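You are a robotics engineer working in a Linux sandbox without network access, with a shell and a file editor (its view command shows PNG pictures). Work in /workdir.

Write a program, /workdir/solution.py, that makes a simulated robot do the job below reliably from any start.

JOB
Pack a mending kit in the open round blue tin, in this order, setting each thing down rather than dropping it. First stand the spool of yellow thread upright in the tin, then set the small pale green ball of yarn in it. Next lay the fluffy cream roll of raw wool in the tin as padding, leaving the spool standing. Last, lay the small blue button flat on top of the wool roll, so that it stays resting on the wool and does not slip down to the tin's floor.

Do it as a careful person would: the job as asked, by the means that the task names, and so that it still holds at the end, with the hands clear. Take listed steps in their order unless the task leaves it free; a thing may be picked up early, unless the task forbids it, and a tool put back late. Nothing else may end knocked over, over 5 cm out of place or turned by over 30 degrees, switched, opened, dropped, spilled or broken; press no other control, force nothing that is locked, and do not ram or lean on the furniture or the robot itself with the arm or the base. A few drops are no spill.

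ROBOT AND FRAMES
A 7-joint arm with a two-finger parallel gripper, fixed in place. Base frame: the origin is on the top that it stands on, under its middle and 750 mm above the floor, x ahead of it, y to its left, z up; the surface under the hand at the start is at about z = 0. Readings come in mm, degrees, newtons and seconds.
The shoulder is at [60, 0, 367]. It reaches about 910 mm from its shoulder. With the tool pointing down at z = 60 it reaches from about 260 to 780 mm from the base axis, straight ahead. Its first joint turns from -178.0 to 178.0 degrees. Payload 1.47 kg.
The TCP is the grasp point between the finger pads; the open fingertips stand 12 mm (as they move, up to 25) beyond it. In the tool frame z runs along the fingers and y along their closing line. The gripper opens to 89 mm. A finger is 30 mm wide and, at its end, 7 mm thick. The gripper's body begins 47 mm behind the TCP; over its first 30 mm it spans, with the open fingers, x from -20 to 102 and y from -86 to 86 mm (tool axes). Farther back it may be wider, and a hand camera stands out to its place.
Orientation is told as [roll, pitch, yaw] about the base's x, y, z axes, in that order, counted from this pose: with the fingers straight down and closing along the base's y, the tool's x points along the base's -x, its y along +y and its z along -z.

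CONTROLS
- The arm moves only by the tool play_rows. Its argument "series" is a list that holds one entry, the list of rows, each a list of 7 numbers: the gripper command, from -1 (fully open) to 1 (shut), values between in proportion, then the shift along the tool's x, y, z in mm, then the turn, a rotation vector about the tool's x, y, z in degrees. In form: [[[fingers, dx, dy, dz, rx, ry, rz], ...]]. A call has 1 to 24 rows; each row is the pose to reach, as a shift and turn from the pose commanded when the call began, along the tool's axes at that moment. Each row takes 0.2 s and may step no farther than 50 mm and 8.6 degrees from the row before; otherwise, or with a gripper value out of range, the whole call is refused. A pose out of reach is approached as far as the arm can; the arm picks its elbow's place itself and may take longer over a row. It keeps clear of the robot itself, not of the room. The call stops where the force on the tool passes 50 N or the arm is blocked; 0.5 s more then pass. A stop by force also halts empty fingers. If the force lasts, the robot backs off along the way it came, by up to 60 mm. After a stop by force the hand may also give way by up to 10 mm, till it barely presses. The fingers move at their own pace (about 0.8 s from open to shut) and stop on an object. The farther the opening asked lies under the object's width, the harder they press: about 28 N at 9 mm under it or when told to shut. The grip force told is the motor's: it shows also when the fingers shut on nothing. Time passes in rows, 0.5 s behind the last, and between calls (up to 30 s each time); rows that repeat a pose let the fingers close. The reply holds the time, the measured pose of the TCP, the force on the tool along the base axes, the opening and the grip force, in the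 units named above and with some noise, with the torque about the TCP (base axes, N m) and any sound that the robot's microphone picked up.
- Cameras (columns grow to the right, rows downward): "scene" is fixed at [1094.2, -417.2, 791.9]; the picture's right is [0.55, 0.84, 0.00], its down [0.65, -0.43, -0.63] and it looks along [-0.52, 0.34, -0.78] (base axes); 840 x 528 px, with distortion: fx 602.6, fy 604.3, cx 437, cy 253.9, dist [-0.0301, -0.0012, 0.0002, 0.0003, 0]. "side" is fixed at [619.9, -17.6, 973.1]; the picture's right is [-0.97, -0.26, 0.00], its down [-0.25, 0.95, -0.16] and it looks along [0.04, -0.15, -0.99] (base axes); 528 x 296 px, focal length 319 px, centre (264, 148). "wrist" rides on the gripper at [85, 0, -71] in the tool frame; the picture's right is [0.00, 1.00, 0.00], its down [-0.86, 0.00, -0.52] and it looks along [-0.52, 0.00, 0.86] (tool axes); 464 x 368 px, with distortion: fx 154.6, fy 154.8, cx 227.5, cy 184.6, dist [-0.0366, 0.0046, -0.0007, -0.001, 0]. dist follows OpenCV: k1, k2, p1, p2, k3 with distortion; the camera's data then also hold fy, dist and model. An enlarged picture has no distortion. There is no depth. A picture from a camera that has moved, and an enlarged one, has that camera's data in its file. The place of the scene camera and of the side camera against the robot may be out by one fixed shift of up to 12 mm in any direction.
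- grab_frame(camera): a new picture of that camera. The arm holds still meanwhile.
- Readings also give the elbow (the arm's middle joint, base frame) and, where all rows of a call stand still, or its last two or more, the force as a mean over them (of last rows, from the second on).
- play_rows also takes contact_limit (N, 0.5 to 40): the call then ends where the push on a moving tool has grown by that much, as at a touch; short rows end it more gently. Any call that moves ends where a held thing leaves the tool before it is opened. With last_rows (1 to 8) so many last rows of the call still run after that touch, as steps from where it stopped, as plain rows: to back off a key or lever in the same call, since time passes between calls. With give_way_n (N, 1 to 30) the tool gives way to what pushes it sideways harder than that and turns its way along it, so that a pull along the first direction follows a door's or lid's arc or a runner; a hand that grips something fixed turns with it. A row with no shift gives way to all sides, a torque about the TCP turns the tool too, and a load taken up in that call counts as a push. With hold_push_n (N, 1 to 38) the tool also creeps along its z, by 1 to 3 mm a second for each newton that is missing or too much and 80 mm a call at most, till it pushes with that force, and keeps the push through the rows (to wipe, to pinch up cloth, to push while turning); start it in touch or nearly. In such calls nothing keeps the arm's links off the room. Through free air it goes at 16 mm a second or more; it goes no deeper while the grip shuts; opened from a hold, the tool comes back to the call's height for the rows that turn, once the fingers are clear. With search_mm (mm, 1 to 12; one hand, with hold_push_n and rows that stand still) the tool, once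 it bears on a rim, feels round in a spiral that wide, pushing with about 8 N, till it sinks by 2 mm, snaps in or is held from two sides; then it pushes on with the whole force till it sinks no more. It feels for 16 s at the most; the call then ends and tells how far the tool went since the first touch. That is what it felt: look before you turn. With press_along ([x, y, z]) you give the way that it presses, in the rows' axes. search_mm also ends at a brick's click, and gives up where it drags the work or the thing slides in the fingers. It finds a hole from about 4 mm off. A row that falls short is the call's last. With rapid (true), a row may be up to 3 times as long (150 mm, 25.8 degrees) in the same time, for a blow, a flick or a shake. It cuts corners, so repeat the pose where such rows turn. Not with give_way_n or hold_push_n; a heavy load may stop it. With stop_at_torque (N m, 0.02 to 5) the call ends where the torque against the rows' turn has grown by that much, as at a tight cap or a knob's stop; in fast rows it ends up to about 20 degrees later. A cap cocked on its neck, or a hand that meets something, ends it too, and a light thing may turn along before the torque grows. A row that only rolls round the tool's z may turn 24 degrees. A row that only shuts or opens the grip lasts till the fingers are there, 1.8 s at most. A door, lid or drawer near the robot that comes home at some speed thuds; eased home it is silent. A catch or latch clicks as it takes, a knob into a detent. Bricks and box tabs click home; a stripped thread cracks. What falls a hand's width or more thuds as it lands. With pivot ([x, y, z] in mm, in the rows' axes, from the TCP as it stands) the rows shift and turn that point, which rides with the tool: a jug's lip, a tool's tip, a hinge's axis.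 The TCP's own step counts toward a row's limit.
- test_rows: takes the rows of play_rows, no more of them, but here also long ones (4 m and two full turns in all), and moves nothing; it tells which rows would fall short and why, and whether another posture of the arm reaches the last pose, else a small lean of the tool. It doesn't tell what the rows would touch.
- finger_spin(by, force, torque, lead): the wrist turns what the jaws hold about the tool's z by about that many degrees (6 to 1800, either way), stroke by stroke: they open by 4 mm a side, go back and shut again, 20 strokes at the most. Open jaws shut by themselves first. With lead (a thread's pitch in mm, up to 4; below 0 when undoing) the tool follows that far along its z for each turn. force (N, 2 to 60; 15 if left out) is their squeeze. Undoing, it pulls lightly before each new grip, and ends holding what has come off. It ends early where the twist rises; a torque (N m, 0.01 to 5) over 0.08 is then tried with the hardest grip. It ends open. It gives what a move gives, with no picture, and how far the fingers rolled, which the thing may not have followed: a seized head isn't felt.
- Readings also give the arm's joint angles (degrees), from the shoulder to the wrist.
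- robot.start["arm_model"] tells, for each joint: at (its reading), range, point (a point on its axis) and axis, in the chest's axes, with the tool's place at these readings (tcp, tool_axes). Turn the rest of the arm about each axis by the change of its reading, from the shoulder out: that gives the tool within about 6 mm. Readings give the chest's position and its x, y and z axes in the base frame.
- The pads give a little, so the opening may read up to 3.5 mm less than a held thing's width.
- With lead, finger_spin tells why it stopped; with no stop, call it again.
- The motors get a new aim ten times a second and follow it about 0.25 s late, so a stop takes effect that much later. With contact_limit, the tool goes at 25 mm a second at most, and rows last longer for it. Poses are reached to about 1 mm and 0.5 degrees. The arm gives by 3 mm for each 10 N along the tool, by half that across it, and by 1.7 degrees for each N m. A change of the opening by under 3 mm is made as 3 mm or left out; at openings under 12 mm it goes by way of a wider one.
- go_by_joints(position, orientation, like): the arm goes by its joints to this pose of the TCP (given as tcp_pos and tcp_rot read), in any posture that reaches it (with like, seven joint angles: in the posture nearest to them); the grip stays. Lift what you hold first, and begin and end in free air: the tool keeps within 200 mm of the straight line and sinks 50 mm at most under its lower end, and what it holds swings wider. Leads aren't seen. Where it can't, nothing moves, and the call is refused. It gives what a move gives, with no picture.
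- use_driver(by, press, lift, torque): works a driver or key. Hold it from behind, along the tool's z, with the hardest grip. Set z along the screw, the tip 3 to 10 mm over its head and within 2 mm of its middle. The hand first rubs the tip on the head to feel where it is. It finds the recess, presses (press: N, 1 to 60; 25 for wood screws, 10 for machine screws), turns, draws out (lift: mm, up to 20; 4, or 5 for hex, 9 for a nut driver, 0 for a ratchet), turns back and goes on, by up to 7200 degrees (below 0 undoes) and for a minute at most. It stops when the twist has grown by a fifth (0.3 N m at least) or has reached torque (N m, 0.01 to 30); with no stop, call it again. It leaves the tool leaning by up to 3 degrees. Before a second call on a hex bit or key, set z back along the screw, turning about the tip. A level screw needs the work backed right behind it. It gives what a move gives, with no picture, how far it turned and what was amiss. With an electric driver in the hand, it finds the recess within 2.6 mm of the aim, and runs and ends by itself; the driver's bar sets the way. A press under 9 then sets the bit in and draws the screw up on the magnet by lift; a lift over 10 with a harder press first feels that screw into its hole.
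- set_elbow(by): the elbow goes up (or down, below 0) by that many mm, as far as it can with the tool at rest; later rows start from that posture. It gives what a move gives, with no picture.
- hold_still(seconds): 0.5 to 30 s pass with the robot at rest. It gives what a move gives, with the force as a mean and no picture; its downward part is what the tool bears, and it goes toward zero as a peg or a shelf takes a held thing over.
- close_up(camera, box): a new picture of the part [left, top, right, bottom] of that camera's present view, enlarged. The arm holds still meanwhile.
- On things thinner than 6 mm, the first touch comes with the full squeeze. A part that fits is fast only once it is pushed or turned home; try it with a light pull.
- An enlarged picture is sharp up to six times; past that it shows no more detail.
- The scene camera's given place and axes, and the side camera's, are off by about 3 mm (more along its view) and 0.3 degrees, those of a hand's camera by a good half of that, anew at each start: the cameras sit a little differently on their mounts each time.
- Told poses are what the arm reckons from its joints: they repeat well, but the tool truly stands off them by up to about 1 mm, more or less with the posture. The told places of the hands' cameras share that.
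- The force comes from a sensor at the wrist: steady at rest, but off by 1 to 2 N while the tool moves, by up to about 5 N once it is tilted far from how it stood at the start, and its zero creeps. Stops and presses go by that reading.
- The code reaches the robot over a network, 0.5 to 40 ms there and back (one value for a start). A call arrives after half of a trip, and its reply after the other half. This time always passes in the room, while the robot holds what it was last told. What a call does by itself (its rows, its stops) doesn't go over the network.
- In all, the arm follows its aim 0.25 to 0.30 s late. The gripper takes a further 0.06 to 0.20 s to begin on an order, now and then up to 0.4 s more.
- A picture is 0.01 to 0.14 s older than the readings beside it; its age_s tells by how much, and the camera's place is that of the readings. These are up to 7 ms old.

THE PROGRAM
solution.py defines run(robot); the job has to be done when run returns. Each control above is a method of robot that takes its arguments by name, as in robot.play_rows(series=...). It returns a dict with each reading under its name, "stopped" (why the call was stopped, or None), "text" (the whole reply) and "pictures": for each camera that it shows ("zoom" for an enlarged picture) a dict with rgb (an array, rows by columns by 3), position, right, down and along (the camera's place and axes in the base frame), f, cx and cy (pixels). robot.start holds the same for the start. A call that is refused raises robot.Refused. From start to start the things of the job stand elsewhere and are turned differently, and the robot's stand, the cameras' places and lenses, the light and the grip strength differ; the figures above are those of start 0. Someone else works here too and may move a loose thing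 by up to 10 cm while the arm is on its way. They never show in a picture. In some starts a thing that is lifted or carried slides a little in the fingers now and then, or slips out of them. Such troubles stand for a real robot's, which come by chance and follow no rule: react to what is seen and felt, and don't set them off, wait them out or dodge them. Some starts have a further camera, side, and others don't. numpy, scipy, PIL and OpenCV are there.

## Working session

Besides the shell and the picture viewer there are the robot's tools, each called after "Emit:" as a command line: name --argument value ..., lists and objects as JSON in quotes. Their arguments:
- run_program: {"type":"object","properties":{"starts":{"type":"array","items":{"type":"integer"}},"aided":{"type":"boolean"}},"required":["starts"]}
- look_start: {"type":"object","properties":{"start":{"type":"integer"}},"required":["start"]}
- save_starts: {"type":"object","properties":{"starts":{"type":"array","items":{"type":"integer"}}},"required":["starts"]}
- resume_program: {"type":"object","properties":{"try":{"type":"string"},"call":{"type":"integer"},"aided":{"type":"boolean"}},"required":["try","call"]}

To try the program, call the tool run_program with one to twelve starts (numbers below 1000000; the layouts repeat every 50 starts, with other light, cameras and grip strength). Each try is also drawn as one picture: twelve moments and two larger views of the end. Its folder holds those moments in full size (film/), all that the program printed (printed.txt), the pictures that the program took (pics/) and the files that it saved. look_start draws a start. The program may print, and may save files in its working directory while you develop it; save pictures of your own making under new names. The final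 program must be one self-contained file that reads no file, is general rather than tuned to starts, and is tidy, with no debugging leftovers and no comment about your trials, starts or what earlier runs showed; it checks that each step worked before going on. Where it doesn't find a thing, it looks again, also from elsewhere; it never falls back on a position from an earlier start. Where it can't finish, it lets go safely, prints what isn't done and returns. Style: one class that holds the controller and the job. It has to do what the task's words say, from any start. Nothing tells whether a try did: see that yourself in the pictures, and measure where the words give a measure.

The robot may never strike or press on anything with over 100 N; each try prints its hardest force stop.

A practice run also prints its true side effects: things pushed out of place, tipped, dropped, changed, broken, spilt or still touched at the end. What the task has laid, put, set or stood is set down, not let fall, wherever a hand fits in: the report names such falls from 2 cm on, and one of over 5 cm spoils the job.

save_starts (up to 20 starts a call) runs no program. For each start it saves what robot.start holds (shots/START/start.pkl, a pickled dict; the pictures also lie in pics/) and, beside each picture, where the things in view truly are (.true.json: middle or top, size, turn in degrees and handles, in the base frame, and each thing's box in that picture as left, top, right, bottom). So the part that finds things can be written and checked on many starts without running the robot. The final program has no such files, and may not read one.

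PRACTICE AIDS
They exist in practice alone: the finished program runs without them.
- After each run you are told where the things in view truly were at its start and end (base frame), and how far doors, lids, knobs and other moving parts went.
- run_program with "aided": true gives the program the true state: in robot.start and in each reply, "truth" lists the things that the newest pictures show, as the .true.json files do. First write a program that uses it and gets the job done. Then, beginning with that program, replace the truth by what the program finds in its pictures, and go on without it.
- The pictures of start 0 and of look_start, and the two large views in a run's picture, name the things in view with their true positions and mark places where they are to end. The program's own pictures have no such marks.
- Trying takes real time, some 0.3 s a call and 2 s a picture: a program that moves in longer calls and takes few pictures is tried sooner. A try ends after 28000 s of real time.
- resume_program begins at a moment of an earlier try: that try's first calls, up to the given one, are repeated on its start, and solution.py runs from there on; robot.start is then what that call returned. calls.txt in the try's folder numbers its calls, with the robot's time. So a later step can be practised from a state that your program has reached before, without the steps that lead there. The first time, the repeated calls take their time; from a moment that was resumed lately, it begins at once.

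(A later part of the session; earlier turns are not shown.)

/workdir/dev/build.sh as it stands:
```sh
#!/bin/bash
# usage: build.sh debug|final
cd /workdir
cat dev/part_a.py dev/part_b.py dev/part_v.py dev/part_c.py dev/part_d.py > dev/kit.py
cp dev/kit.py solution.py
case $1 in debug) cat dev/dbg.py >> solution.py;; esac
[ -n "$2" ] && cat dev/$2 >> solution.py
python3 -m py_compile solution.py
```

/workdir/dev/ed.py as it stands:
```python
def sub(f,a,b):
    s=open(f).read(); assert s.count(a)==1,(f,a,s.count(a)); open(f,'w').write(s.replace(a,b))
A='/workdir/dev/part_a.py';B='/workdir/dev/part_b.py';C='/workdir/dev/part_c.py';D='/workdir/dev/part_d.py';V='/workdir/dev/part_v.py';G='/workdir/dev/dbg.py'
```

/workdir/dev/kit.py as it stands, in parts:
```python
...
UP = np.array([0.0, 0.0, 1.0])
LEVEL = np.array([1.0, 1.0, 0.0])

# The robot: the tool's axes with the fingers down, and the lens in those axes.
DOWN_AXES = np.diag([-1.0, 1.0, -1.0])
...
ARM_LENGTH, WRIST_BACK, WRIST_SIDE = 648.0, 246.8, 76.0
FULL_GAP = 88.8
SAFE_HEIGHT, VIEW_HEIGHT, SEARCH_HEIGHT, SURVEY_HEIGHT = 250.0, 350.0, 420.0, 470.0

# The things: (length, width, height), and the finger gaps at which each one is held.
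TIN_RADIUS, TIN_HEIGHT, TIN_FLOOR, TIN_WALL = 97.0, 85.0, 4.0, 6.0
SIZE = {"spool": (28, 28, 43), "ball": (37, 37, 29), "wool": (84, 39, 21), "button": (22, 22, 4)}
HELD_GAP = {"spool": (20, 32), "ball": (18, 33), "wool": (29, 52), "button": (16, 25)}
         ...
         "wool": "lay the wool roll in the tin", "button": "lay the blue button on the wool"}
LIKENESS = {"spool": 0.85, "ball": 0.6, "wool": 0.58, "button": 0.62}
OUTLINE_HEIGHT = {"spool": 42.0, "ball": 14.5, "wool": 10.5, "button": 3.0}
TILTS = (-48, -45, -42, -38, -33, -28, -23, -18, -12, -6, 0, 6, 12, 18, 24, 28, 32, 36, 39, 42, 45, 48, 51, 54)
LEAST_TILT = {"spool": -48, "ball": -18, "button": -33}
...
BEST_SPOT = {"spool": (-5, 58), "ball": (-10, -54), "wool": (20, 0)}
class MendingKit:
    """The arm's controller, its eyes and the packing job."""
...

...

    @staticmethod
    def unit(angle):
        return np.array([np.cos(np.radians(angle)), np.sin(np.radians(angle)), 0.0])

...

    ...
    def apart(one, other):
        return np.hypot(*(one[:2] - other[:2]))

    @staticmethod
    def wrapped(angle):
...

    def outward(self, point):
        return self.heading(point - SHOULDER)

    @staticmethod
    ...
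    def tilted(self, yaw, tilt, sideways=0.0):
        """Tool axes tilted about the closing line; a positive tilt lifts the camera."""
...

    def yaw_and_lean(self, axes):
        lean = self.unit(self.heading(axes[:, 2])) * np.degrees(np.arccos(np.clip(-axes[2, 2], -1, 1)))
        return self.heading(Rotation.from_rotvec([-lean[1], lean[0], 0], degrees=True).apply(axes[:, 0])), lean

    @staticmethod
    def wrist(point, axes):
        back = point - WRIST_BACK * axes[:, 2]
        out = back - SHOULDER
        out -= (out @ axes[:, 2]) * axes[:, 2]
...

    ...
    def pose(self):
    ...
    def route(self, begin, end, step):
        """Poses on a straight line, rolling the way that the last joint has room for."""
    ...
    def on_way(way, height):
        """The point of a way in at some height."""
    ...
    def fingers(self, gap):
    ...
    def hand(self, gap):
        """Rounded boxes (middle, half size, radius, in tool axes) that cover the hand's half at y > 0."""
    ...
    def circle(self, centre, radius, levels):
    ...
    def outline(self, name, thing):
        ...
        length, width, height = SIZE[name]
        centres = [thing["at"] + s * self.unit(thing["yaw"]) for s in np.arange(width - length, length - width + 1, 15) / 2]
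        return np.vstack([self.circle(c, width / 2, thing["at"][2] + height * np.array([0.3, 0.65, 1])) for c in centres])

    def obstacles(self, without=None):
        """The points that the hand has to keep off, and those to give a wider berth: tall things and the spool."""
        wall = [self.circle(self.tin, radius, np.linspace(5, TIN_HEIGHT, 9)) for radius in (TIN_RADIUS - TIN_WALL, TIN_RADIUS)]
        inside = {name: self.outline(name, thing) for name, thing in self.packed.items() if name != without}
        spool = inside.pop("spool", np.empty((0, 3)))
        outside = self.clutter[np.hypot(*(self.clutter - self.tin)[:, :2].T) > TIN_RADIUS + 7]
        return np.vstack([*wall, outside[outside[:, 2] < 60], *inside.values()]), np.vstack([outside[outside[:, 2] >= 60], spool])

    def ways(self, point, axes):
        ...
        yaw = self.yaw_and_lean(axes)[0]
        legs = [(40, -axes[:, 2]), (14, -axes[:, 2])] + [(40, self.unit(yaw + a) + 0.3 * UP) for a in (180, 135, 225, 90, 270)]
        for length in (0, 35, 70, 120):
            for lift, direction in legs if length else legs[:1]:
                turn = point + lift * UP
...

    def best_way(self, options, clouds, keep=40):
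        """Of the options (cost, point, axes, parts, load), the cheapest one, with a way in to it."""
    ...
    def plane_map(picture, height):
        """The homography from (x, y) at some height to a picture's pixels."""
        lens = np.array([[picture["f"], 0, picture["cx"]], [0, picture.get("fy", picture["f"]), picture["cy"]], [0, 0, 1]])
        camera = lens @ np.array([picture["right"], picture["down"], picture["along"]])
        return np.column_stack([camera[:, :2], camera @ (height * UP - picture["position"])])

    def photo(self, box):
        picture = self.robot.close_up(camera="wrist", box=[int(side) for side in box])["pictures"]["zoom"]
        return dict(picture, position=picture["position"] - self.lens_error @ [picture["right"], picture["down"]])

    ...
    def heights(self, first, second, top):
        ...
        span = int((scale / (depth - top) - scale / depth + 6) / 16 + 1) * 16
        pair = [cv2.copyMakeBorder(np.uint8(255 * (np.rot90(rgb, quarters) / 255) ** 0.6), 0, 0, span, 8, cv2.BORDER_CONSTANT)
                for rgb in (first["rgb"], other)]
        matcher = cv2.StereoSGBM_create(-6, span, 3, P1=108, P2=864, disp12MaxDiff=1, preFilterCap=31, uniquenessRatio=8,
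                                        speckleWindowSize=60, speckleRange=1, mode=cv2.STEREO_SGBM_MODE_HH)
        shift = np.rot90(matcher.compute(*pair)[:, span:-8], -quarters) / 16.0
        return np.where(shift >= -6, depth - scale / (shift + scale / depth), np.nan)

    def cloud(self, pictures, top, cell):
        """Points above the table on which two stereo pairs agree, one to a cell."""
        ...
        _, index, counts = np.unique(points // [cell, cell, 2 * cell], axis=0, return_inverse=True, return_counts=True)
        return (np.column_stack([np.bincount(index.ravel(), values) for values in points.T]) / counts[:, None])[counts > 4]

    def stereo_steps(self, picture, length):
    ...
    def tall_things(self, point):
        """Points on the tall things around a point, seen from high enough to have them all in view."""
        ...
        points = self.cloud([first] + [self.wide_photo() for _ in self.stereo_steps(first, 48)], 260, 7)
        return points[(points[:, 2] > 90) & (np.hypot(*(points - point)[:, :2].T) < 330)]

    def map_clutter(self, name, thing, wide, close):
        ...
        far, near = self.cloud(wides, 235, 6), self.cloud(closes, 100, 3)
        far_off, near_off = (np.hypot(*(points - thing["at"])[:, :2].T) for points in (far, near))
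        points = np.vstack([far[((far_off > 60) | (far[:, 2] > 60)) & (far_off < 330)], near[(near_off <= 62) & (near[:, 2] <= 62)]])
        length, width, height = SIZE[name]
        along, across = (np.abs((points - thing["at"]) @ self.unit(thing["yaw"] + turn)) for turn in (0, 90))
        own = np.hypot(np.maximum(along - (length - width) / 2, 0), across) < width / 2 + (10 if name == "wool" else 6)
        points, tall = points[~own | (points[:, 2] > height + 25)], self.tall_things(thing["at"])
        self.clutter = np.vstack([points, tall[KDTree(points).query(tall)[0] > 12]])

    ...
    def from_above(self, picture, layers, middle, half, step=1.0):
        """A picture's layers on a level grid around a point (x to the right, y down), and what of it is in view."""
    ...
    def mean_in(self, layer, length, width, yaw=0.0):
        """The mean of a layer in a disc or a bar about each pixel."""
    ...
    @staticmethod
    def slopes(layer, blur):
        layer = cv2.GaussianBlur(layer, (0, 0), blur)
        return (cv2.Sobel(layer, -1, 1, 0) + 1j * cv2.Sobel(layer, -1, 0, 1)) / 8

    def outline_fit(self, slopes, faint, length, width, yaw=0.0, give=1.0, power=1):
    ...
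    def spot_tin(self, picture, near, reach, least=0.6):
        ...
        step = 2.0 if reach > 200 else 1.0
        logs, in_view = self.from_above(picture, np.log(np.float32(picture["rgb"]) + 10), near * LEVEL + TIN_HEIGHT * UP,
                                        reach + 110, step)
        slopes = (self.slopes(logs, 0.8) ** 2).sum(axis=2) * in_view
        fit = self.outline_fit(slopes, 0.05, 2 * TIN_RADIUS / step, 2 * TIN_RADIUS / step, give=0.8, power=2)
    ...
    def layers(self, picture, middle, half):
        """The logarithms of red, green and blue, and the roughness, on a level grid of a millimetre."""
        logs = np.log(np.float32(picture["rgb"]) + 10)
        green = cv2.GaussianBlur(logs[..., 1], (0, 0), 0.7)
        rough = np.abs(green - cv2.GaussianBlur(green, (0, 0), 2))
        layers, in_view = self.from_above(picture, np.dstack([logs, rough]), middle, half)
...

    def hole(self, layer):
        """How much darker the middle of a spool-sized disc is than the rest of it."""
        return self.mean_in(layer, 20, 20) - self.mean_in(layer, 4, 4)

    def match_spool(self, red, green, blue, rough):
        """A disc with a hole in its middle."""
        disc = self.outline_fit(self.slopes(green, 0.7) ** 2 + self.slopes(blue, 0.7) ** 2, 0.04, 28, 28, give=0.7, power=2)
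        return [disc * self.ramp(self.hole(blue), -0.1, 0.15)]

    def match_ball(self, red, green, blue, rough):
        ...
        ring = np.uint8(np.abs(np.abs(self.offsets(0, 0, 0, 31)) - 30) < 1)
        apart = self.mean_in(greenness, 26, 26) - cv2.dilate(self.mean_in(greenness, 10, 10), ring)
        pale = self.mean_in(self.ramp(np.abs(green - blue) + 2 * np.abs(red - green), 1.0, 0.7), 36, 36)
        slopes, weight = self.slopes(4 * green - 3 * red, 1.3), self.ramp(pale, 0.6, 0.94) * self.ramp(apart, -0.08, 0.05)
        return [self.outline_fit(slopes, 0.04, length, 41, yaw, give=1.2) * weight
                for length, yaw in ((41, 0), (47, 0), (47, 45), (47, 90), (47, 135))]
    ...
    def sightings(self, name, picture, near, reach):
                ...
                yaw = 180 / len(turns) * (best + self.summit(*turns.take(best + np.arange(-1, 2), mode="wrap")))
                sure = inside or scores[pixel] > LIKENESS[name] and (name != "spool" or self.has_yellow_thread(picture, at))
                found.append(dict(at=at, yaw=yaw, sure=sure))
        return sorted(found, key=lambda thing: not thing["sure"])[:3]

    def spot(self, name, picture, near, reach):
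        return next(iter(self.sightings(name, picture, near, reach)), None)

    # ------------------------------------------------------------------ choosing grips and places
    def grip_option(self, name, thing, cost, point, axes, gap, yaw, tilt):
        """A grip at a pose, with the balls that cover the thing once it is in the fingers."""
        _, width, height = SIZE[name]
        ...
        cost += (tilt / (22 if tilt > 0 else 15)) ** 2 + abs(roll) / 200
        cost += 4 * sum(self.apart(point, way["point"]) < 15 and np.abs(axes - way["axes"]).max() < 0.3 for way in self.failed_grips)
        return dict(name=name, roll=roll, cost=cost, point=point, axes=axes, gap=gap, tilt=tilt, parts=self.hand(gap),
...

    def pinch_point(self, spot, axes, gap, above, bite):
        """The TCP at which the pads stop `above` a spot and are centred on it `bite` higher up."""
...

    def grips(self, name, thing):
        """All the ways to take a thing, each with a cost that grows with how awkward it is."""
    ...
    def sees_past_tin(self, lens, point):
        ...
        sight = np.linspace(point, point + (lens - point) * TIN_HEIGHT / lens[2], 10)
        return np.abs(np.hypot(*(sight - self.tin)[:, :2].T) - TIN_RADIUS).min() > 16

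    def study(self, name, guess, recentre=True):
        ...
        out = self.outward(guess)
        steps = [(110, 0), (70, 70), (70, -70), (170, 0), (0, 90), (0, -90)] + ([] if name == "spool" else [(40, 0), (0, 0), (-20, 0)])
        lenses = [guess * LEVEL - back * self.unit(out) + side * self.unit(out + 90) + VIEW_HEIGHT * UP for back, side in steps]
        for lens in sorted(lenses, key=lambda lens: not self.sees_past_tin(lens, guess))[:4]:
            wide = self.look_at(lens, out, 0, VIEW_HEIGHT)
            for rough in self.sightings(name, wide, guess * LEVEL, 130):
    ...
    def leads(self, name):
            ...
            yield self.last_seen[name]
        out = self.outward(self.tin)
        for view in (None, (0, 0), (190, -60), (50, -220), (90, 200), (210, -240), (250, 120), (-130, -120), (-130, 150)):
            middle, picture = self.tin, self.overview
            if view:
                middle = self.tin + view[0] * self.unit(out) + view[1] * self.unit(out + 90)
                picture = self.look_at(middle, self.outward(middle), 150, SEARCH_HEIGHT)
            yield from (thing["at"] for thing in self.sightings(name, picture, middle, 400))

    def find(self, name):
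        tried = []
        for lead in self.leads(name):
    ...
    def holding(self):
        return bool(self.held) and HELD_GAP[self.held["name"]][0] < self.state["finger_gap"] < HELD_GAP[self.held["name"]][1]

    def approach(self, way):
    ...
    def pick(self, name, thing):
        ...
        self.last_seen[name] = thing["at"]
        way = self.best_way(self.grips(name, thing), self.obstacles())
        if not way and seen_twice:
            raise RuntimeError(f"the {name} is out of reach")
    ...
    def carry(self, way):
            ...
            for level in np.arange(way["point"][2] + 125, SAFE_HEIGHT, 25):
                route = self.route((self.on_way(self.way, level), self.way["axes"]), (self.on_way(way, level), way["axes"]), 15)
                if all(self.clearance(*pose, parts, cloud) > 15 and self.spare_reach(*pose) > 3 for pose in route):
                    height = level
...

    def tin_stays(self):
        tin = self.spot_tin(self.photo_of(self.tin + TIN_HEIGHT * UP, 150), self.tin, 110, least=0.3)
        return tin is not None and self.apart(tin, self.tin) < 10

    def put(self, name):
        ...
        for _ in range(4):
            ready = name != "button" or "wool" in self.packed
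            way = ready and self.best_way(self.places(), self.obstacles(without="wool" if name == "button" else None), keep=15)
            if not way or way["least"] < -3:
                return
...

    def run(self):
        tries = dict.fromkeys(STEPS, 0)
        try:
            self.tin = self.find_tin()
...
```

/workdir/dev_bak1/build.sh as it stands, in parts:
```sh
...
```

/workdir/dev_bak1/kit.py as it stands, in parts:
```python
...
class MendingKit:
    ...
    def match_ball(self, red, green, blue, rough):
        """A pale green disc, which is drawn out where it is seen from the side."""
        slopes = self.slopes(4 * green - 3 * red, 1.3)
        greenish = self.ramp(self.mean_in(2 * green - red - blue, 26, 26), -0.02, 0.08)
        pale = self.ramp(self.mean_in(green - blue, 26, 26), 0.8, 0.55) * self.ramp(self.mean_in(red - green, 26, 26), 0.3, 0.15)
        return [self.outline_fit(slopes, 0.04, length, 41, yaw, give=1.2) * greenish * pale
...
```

```bash
cd /workdir/dev; cp kit.py kit_before.py; cat > e7.py <<'E'
from ed import *
# ---- part a
sub(A,'''        centres = [thing["at"] + s * self.unit(thing["yaw"]) for s in np.arange(width - length, length - width + 1, 15) / 2]
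        return np.vstack([self.circle(c, width / 2, thing["at"][2] + height * np.array([0.3, 0.65, 1])) for c in centres])
''','''        levels = thing["at"][2] + height * np.array([0.3, 0.65, 1])
        return np.vstack([self.circle(thing["at"] + shift * self.unit(thing["yaw"]), width / 2, levels)
                          for shift in np.arange(width - length, length - width + 1, 15) / 2])
''')
sub(A,'''        wall = [self.circle(self.tin, radius, np.linspace(5, TIN_HEIGHT, 9)) for radius in (TIN_RADIUS - TIN_WALL, TIN_RADIUS)]
''','''        wall = [self.circle(self.tin, TIN_RADIUS - inset, np.linspace(5, TIN_HEIGHT, 9)) for inset in (TIN_WALL, 0)]
''')
sub(A,'''        outside = self.clutter[np.hypot(*(self.clutter - self.tin)[:, :2].T) > TIN_RADIUS + 7]
        return np.vstack([*wall, outside[outside[:, 2] < 60], *inside.values()]), np.vstack([outside[outside[:, 2] >= 60], spool])
''','''        outside = self.clutter[self.apart(self.clutter, self.tin) > TIN_RADIUS + 7]
        tall = outside[:, 2] >= 60
        return np.vstack([*wall, outside[~tall], *inside.values()]), np.vstack([outside[tall], spool])
''')
sub(A,'''        return np.hypot(*(one[:2] - other[:2]))
''','''        """The level distance between two points, or from many points to one."""
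        return np.hypot(*(one - other).T[:2])
''')
sub(A,'''        legs = [(40, -axes[:, 2]), (14, -axes[:, 2])] + [(40, self.unit(yaw + a) + 0.3 * UP) for a in (180, 135, 225, 90, 270)]
''','''        legs = [(40, -axes[:, 2]), (14, -axes[:, 2])]
        legs += [(40, self.unit(yaw + side) + 0.3 * UP) for side in (180, 135, 225, 90, 270)]
''')
sub(A,'''    def wrist(point, axes):
''','''    def wrist(point, axes):
        """Where the wrist joint is when the TCP is at a pose."""
''')
sub(A,'''    def yaw_and_lean(self, axes):
''','''    def yaw_and_lean(self, axes):
        """The inverse of `leaned`."""
''')
sub(A,'''    def outward(self, point):
''','''    def outward(self, point):
        """The heading from the shoulder to a point."""
''')
sub(A,'''LIKENESS = {"spool": 0.85, "ball": 0.6, "wool": 0.58, "button": 0.62}
OUTLINE_HEIGHT''','''# Seeing them: the score of a sure match, and the height of the outline that is matched.
LIKENESS = {"spool": 0.85, "ball": 0.6, "wool": 0.58, "button": 0.62}
OUTLINE_HEIGHT''')
sub(A,'''TILTS = (-48,''','''# Taking them: the hand's tilts, and for each thing the least one that keeps the camera off the table.
TILTS = (-48,''')
sub(A,'''# The robot: the tool's axes with the fingers down, and the lens in those axes.''','''# The robot: the tool's axes with the fingers down, the lens in those axes, and the arm's measures.''')
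sub(A,'''FULL_GAP = 88.8
''','''FULL_GAP = 88.8
# The height of the TCP between places, and the heights of the lens for looking down.
''')
sub(A,'''# The things: (length, width, height), and the finger gaps at which each one is held.''','''# The tin; the things' length, width and height, and the finger gaps at which each one is held.''')
# ---- part b
sub(B,'''        lens = np.array([[picture["f"], 0, picture["cx"]], [0, picture.get("fy", picture["f"]), picture["cy"]], [0, 0, 1]])
''','''        fx, fy = picture["f"], picture.get("fy", picture["f"])
        lens = np.array([[fx, 0, picture["cx"]], [0, fy, picture["cy"]], [0, 0, 1]])
''')
sub(B,'''    def photo(self, box):
''','''    def photo(self, box):
        """An enlarged picture from the hand camera, with the camera's place corrected."""
''')
sub(B,'''        pair = [cv2.copyMakeBorder(np.uint8(255 * (np.rot90(rgb, quarters) / 255) ** 0.6), 0, 0, span, 8, cv2.BORDER_CONSTANT)
                for rgb in (first["rgb"], other)]
        matcher = cv2.StereoSGBM_create(-6, span, 3, P1=108, P2=864, disp12MaxDiff=1, preFilterCap=31, uniquenessRatio=8,
                                        speckleWindowSize=60, speckleRange=1, mode=cv2.STEREO_SGBM_MODE_HH)
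''','''        pair = [np.uint8(255 * (np.rot90(rgb, quarters) / 255) ** 0.6) for rgb in (first["rgb"], other)]
        pair = [cv2.copyMakeBorder(rgb, 0, 0, span, 8, cv2.BORDER_CONSTANT) for rgb in pair]
        matcher = cv2.StereoSGBM_create(-6, span, 3, P1=108, P2=864, disp12MaxDiff=1, preFilterCap=31,
                                        uniquenessRatio=8, speckleWindowSize=60, speckleRange=1,
                                        mode=cv2.STEREO_SGBM_MODE_HH)
''')
sub(B,'''        return (np.column_stack([np.bincount(index.ravel(), values) for values in points.T]) / counts[:, None])[counts > 4]
''','''        sums = np.column_stack([np.bincount(index.ravel(), values) for values in points.T])
        return (sums / counts[:, None])[counts > 4]
''')
sub(B,'''(np.hypot(*(points - point)[:, :2].T) < 330)]''','''(self.apart(points, point) < 330)]''')
sub(B,'''        far_off, near_off = (np.hypot(*(points - thing["at"])[:, :2].T) for points in (far, near))
        points = np.vstack([far[((far_off > 60) | (far[:, 2] > 60)) & (far_off < 330)], near[(near_off <= 62) & (near[:, 2] <= 62)]])
''','''        far_off, near_off = (np.maximum(self.apart(points, thing["at"]), points[:, 2]) for points in (far, near))
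        points = np.vstack([far[(far_off > 60) & (far_off < 330)], near[near_off <= 62]])
''')
sub(B,'''        points, tall = points[~own | (points[:, 2] > height + 25)], self.tall_things(thing["at"])
''','''        points = points[~own | (points[:, 2] > height + 25)]
        tall = self.tall_things(thing["at"])
''')
# ---- part v
sub(V,'''        logs, in_view = self.from_above(picture, np.log(np.float32(picture["rgb"]) + 10), near * LEVEL + TIN_HEIGHT * UP,
                                        reach + 110, step)
''','''        logs = np.log(np.float32(picture["rgb"]) + 10)
        logs, in_view = self.from_above(picture, logs, near * LEVEL + TIN_HEIGHT * UP, reach + 110, step)
''')
sub(V,'''    def hole(self, layer):
        """How much darker the middle of a spool-sized disc is than the rest of it."""
        return self.mean_in(layer, 20, 20) - self.mean_in(layer, 4, 4)

''','')
sub(V,'''        disc = self.outline_fit(self.slopes(green, 0.7) ** 2 + self.slopes(blue, 0.7) ** 2, 0.04, 28, 28, give=0.7, power=2)
        return [disc * self.ramp(self.hole(blue), -0.1, 0.15)]
''','''        slopes = self.slopes(green, 0.7) ** 2 + self.slopes(blue, 0.7) ** 2
        hole = self.mean_in(blue, 20, 20) - self.mean_in(blue, 4, 4)
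        return [self.outline_fit(slopes, 0.04, 28, 28, give=0.7, power=2) * self.ramp(hole, -0.1, 0.15)]
''')
sub(V,'''        apart = self.mean_in(greenness''','''        greener = self.mean_in(greenness''')
sub(V,'''        slopes, weight = self.slopes(4 * green - 3 * red, 1.3), self.ramp(pale, 0.6, 0.94) * self.ramp(apart, -0.08, 0.05)
''','''        slopes = self.slopes(4 * green - 3 * red, 1.3)
        weight = self.ramp(pale, 0.6, 0.94) * self.ramp(greener, -0.08, 0.05)
''')
sub(V,'''                sure = inside or scores[pixel] > LIKENESS[name] and (name != "spool" or self.has_yellow_thread(picture, at))
                found.append(dict(at=at, yaw=yaw, sure=sure))
''','''                alike = scores[pixel] > LIKENESS[name] and (name != "spool" or self.has_yellow_thread(picture, at))
                found.append(dict(at=at, yaw=yaw, sure=inside or alike))
''')
sub(V,'''    def slopes(layer, blur):
''','''    def slopes(layer, blur):
        """A layer's gradient, as complex numbers."""
''')
sub(V,'''    def spot(self, name, picture, near, reach):
''','''    def spot(self, name, picture, near, reach):
        """The likeliest sighting of a thing, or None."""
''')
# ---- part c
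s=open(C).read()
i=s.index('        cost += 4 * sum('); j=s.index('    def pinch_point')
s=s[:i]+'''        cost += 4 * sum(self.apart(point, failed["point"]) < 15 and np.abs(axes - failed["axes"]).max() < 0.3
                        for failed in self.failed_grips)
        foot = self.tilted(yaw, tilt).T @ (thing["at"] - point) * [1, 0, 1]
        return dict(name=name, cost=cost, point=point, axes=axes, gap=gap, roll=roll, tilt=tilt, foot=foot,
                    parts=self.hand(gap), load=np.array(load, np.float32))

'''+s[j:]
i=s.index('    def grips(')
s=s[:i]+'''    def wool_grips(self, thing):
        """The ways to take the wool roll across its width."""
        for flip, skew, tilt, sideways, shift, room in itertools.product(
                (0, 180), (0, -10, 10, -20, 20, -30, 30), (0, 8, 16, 24, 30, 36, 42), (0, -8, 8),
                (-14, 0, 8, 16), (20, 12)):
            yaw = thing["yaw"] + flip + skew
            gap = 39 / np.cos(np.radians(skew)) + 32 * np.tan(np.radians(abs(skew))) + room
            axes = self.tilted(yaw, tilt, sideways)
            point = self.pinch_point(thing["at"] + shift * self.unit(yaw - skew), axes, 39, 2 + abs(sideways) / 2, 9)
            # A tilted hand only fits into the tin if little of the roll sticks out ahead of it.
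            cost = ((shift - 0.4 * tilt) / 9) ** 2 + (skew / 14) ** 2 + abs(sideways) / 2 + (20 - room) / 5
            if abs(self.wrapped(yaw - self.outward(thing["at"]))) <= 160:
                yield self.grip_option("wool", thing, cost, point, axes, gap, yaw, tilt)

    def round_grips(self, name, thing):
        """The ways to take a round thing, from any side."""
        at, tilts = thing["at"], [tilt for tilt in TILTS if tilt >= LEAST_TILT[name]]
        for yaw, tilt in itertools.product(self.outward(at) + np.arange(-160, 161, 8), tilts):
            axes = self.tilted(yaw, tilt)
            if name == "button":
                choices = [((34 - gap) ** 2 / 12, self.pinch_point(at, axes, 22, 0, 1.4), gap) for gap in (34, 30, 27)]
            elif name == "ball":
                choices = [((52 - gap) / 4, self.pinch_point(at, axes, 25, 3, 11), gap) for gap in (52, 45)]
            else:
                # The nearer the pads' corners are to the spool's top, the farther the hand reaches.
                bites = ((0, 4, 4), (1, 7, 11), (3, 9, 17), (12, 11, 19.5), (30, 12.5, 22))
                choices = [(cost + (44 - gap) / 4, at + 41 * UP - axes @ [x * np.clip(tilt / 30, -1, 1), 0, z], gap)
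                           for cost, x, z in bites for gap in (44, 38)]
            for cost, point, gap in choices:
                yield self.grip_option(name, thing, cost, point, axes, gap, yaw, tilt)

    def spots(self, name):
        """Where a thing could go, and with which yaw of the hand, each with a cost."""
        if name == "button":
            wool = self.packed["wool"]
            for shift, flip, skew in itertools.product((0, -7, 7, -14, 14), (0, 180), range(-90, 90, 15)):
                spot = wool["at"] + shift * self.unit(wool["yaw"]) + SIZE["wool"][2] * UP
                yield spot, wool["yaw"] + flip + skew, abs(shift) / 3 + abs(skew) / 15
            return
        out = self.outward(self.tin)
        best = self.tin + BEST_SPOT[name][0] * self.unit(out) + BEST_SPOT[name][1] * self.unit(out + 90)
        for x, y in itertools.product(range(-144, 145, 12), repeat=2):
            spot = best + [x, y, TIN_FLOOR]
            if self.apart(spot, self.tin) < TIN_RADIUS - 25:
                for roll in range(-150, 151, 15):
                    crosswise = 4 * abs(np.sin(np.radians(roll))) if name == "wool" else 0
                    yield spot, out + roll, np.hypot(x, y) / 8 + crosswise

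    def places(self):
        """All the ways to set the held thing down at the tilt at which it was taken."""
        held, shut = self.held, self.state["finger_gap"]
        gap = max(shut, SIZE[held["name"]][1]) + 10
        parts = np.vstack([self.hand(gap), self.hand(shut)[:2], held["load"]])
        for spot, yaw, cost in self.spots(held["name"]):
            roll = self.wrapped(yaw - self.outward(self.tin))
            if abs(roll) <= 160:
                axes = self.tilted(yaw, held["tilt"])
                yield dict(cost=cost + abs(roll - held["roll"]) / 200, point=spot - axes @ held["foot"], axes=axes,
                           gap=gap, parts=parts, load=held["load"], spot=spot, yaw=yaw)
'''
s=s.replace('"""A grip at a pose, with the balls that cover the thing once it is in the fingers."""','"""A grip at a pose, with its cost and the balls (its load) that cover the thing once it is held."""')
open(C,'w').write(s)
# ---- part d
sub(D,'''np.abs(np.hypot(*(sight - self.tin)[:, :2].T) - TIN_RADIUS)''','''np.abs(self.apart(sight, self.tin) - TIN_RADIUS)''')
sub(D,'''        steps = [(110, 0), (70, 70), (70, -70), (170, 0), (0, 90), (0, -90)] + ([] if name == "spool" else [(40, 0), (0, 0), (-20, 0)])
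        lenses = [guess * LEVEL - back * self.unit(out) + side * self.unit(out + 90) + VIEW_HEIGHT * UP for back, side in steps]
        for lens in sorted(lenses, key=lambda lens: not self.sees_past_tin(lens, guess))[:4]:
''','''        steps = [(-110, 0), (-70, 70), (-70, -70), (-170, 0), (0, 90), (0, -90)]
        if name != "spool":  # a spool's thread only shows from the side
            steps += [(-40, 0), (0, 0), (20, 0)]
        lenses = [self.beside(guess, *step) + VIEW_HEIGHT * UP for step in steps]
        for lens in sorted(lenses, key=lambda lens: not self.sees_past_tin(lens, guess))[:4]:
''')
sub(A,'''    @staticmethod
    def leaned(''','''    def beside(self, point, ahead, left):
        """The place on the table some way beyond a point and to its left, as seen from the shoulder."""
        return point * LEVEL + ahead * self.unit(self.outward(point)) + left * self.unit(self.outward(point) + 90)

    @staticmethod
    def leaned(''')
sub(C,'''        out = self.outward(self.tin)
        best = self.tin + BEST_SPOT[name][0] * self.unit(out) + BEST_SPOT[name][1] * self.unit(out + 90)
''','''        out, best = self.outward(self.tin), self.beside(self.tin, *BEST_SPOT[name])
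''')
sub(D,'''        out = self.outward(self.tin)
        for view in (None, (0, 0), (190, -60), (50, -220), (90, 200), (210, -240), (250, 120), (-130, -120), (-130, 150)):
            middle, picture = self.tin, self.overview
            if view:
                middle = self.tin + view[0] * self.unit(out) + view[1] * self.unit(out + 90)
                picture = self.look_at(middle, self.outward(middle), 150, SEARCH_HEIGHT)
            yield from (thing["at"] for thing in self.sightings(name, picture, middle, 400))

    def find(self, name):
''','''        yield from (thing["at"] for thing in self.sightings(name, self.overview, self.tin, 400))
        for step in ((0, 0), (190, -60), (50, -220), (90, 200), (210, -240), (250, 120), (-130, -120), (-130, 150)):
            middle = self.beside(self.tin, *step)
            picture = self.look_at(middle, self.outward(middle), 150, SEARCH_HEIGHT)
            yield from (thing["at"] for thing in self.sightings(name, picture, middle, 400))

    def find(self, name):
        """Follow up the leads to a thing until a close look shows it."""
''')
sub(D,'''        return bool(self.held) and HELD_GAP[self.held["name"]][0] < self.state["finger_gap"] < HELD_GAP[self.held["name"]][1]
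''','''        """Whether the fingers still stand as wide as the thing that they took."""
        if not self.held:
            return False
        least, most = HELD_GAP[self.held["name"]]
        return least < self.state["finger_gap"] < most
''')
sub(D,'''                route = self.route((self.on_way(self.way, level), self.way["axes"]), (self.on_way(way, level), way["axes"]), 15)
''','''                route = self.route(*((self.on_way(end, level), end["axes"]) for end in (self.way, way)), 15)
''')
sub(D,'''            ready = name != "button" or "wool" in self.packed
            way = ready and self.best_way(self.places(), self.obstacles(without="wool" if name == "button" else None), keep=15)
''','''            if name == "button" and "wool" not in self.packed:
                return
            way = self.best_way(self.places(), self.obstacles(without="wool" if name == "button" else None), keep=15)
''')
sub(D,'''    def tin_stays(self):
''','''    def tin_stays(self):
        """Whether the hand camera shows the tin where it was measured."""
''')
sub(D,'''    def run(self):
''','''    def run(self):
        """Do the steps in their order, going back to any that a look into the tin shows undone."""
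''')
sub(D,'''        way = self.best_way(self.grips(name, thing), self.obstacles())
''','''        grips = self.wool_grips(thing) if name == "wool" else self.round_grips(name, thing)
        way = self.best_way(grips, self.obstacles())
''')
E
python3 e7.py && ./build.sh final && awk 'length>120 {print FILENAME":"FNR": "$0}' ../solution.py; cat > y7.py <<'E'
import pickle,numpy as np,kit,kit_before,time
class R:
    def __init__(s,start): s.start=start
d=pickle.load(open('/workdir/runs/027_start55/rec.pkl','rb')); P=d['pics']
ms=[k.MendingKit(R(d['start'])) for k in (kit_before,kit)]
for _,name,thing,idx,cl,tall in d['calls']:
    out=[]
    for m in ms:
        m.tin=np.array([470.,430,0]); m.clutter=cl
        s=m.spot(name,P[idx+1],thing['at'],15); c=m.cloud([P[idx],P[idx+2],P[idx+4]],235,6)
        g=m.grips(name,thing) if hasattr(m,'grips') else m.wool_grips(thing) if name=='wool' else m.round_grips(name,thing)
        w=m.best_way(g,m.obstacles()); m.held=w; m.state=dict(d['start'],finger_gap=kit.SIZE[name][1])
        p=m.best_way(m.places(),m.obstacles('wool' if name=='button' else None),keep=15); m.packed[name]=dict(at=p['spot'],yaw=p['yaw'])
        out.append(np.r_[s['at'],s['yaw'],c.mean(0),w['point'],w['total'],p['point'],p['total'],m.spot_tin(P[0],m.tin,260)])
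    print(name,np.abs(out[0]-out[1]).max())
blank=dict(P[idx],rgb=P[idx]['rgb']*0); print(ms[1].cloud([blank,dict(P[idx+2],rgb=blank['rgb']),dict(P[idx+4],rgb=blank['rgb'])],235,6).shape)
E
OMP_NUM_THREADS=1 python3 y7.py
```

```text
spool 0.0
ball 0.0
wool 0.0
button 0.0
(0, 3)
```

```bash
cd /workdir; dev/build.sh debug; rm -rf dev_bak3; mkdir dev_bak3; cp dev/part_*.py dev/dbg.py dev_bak3/
```

```text
(no output)
```

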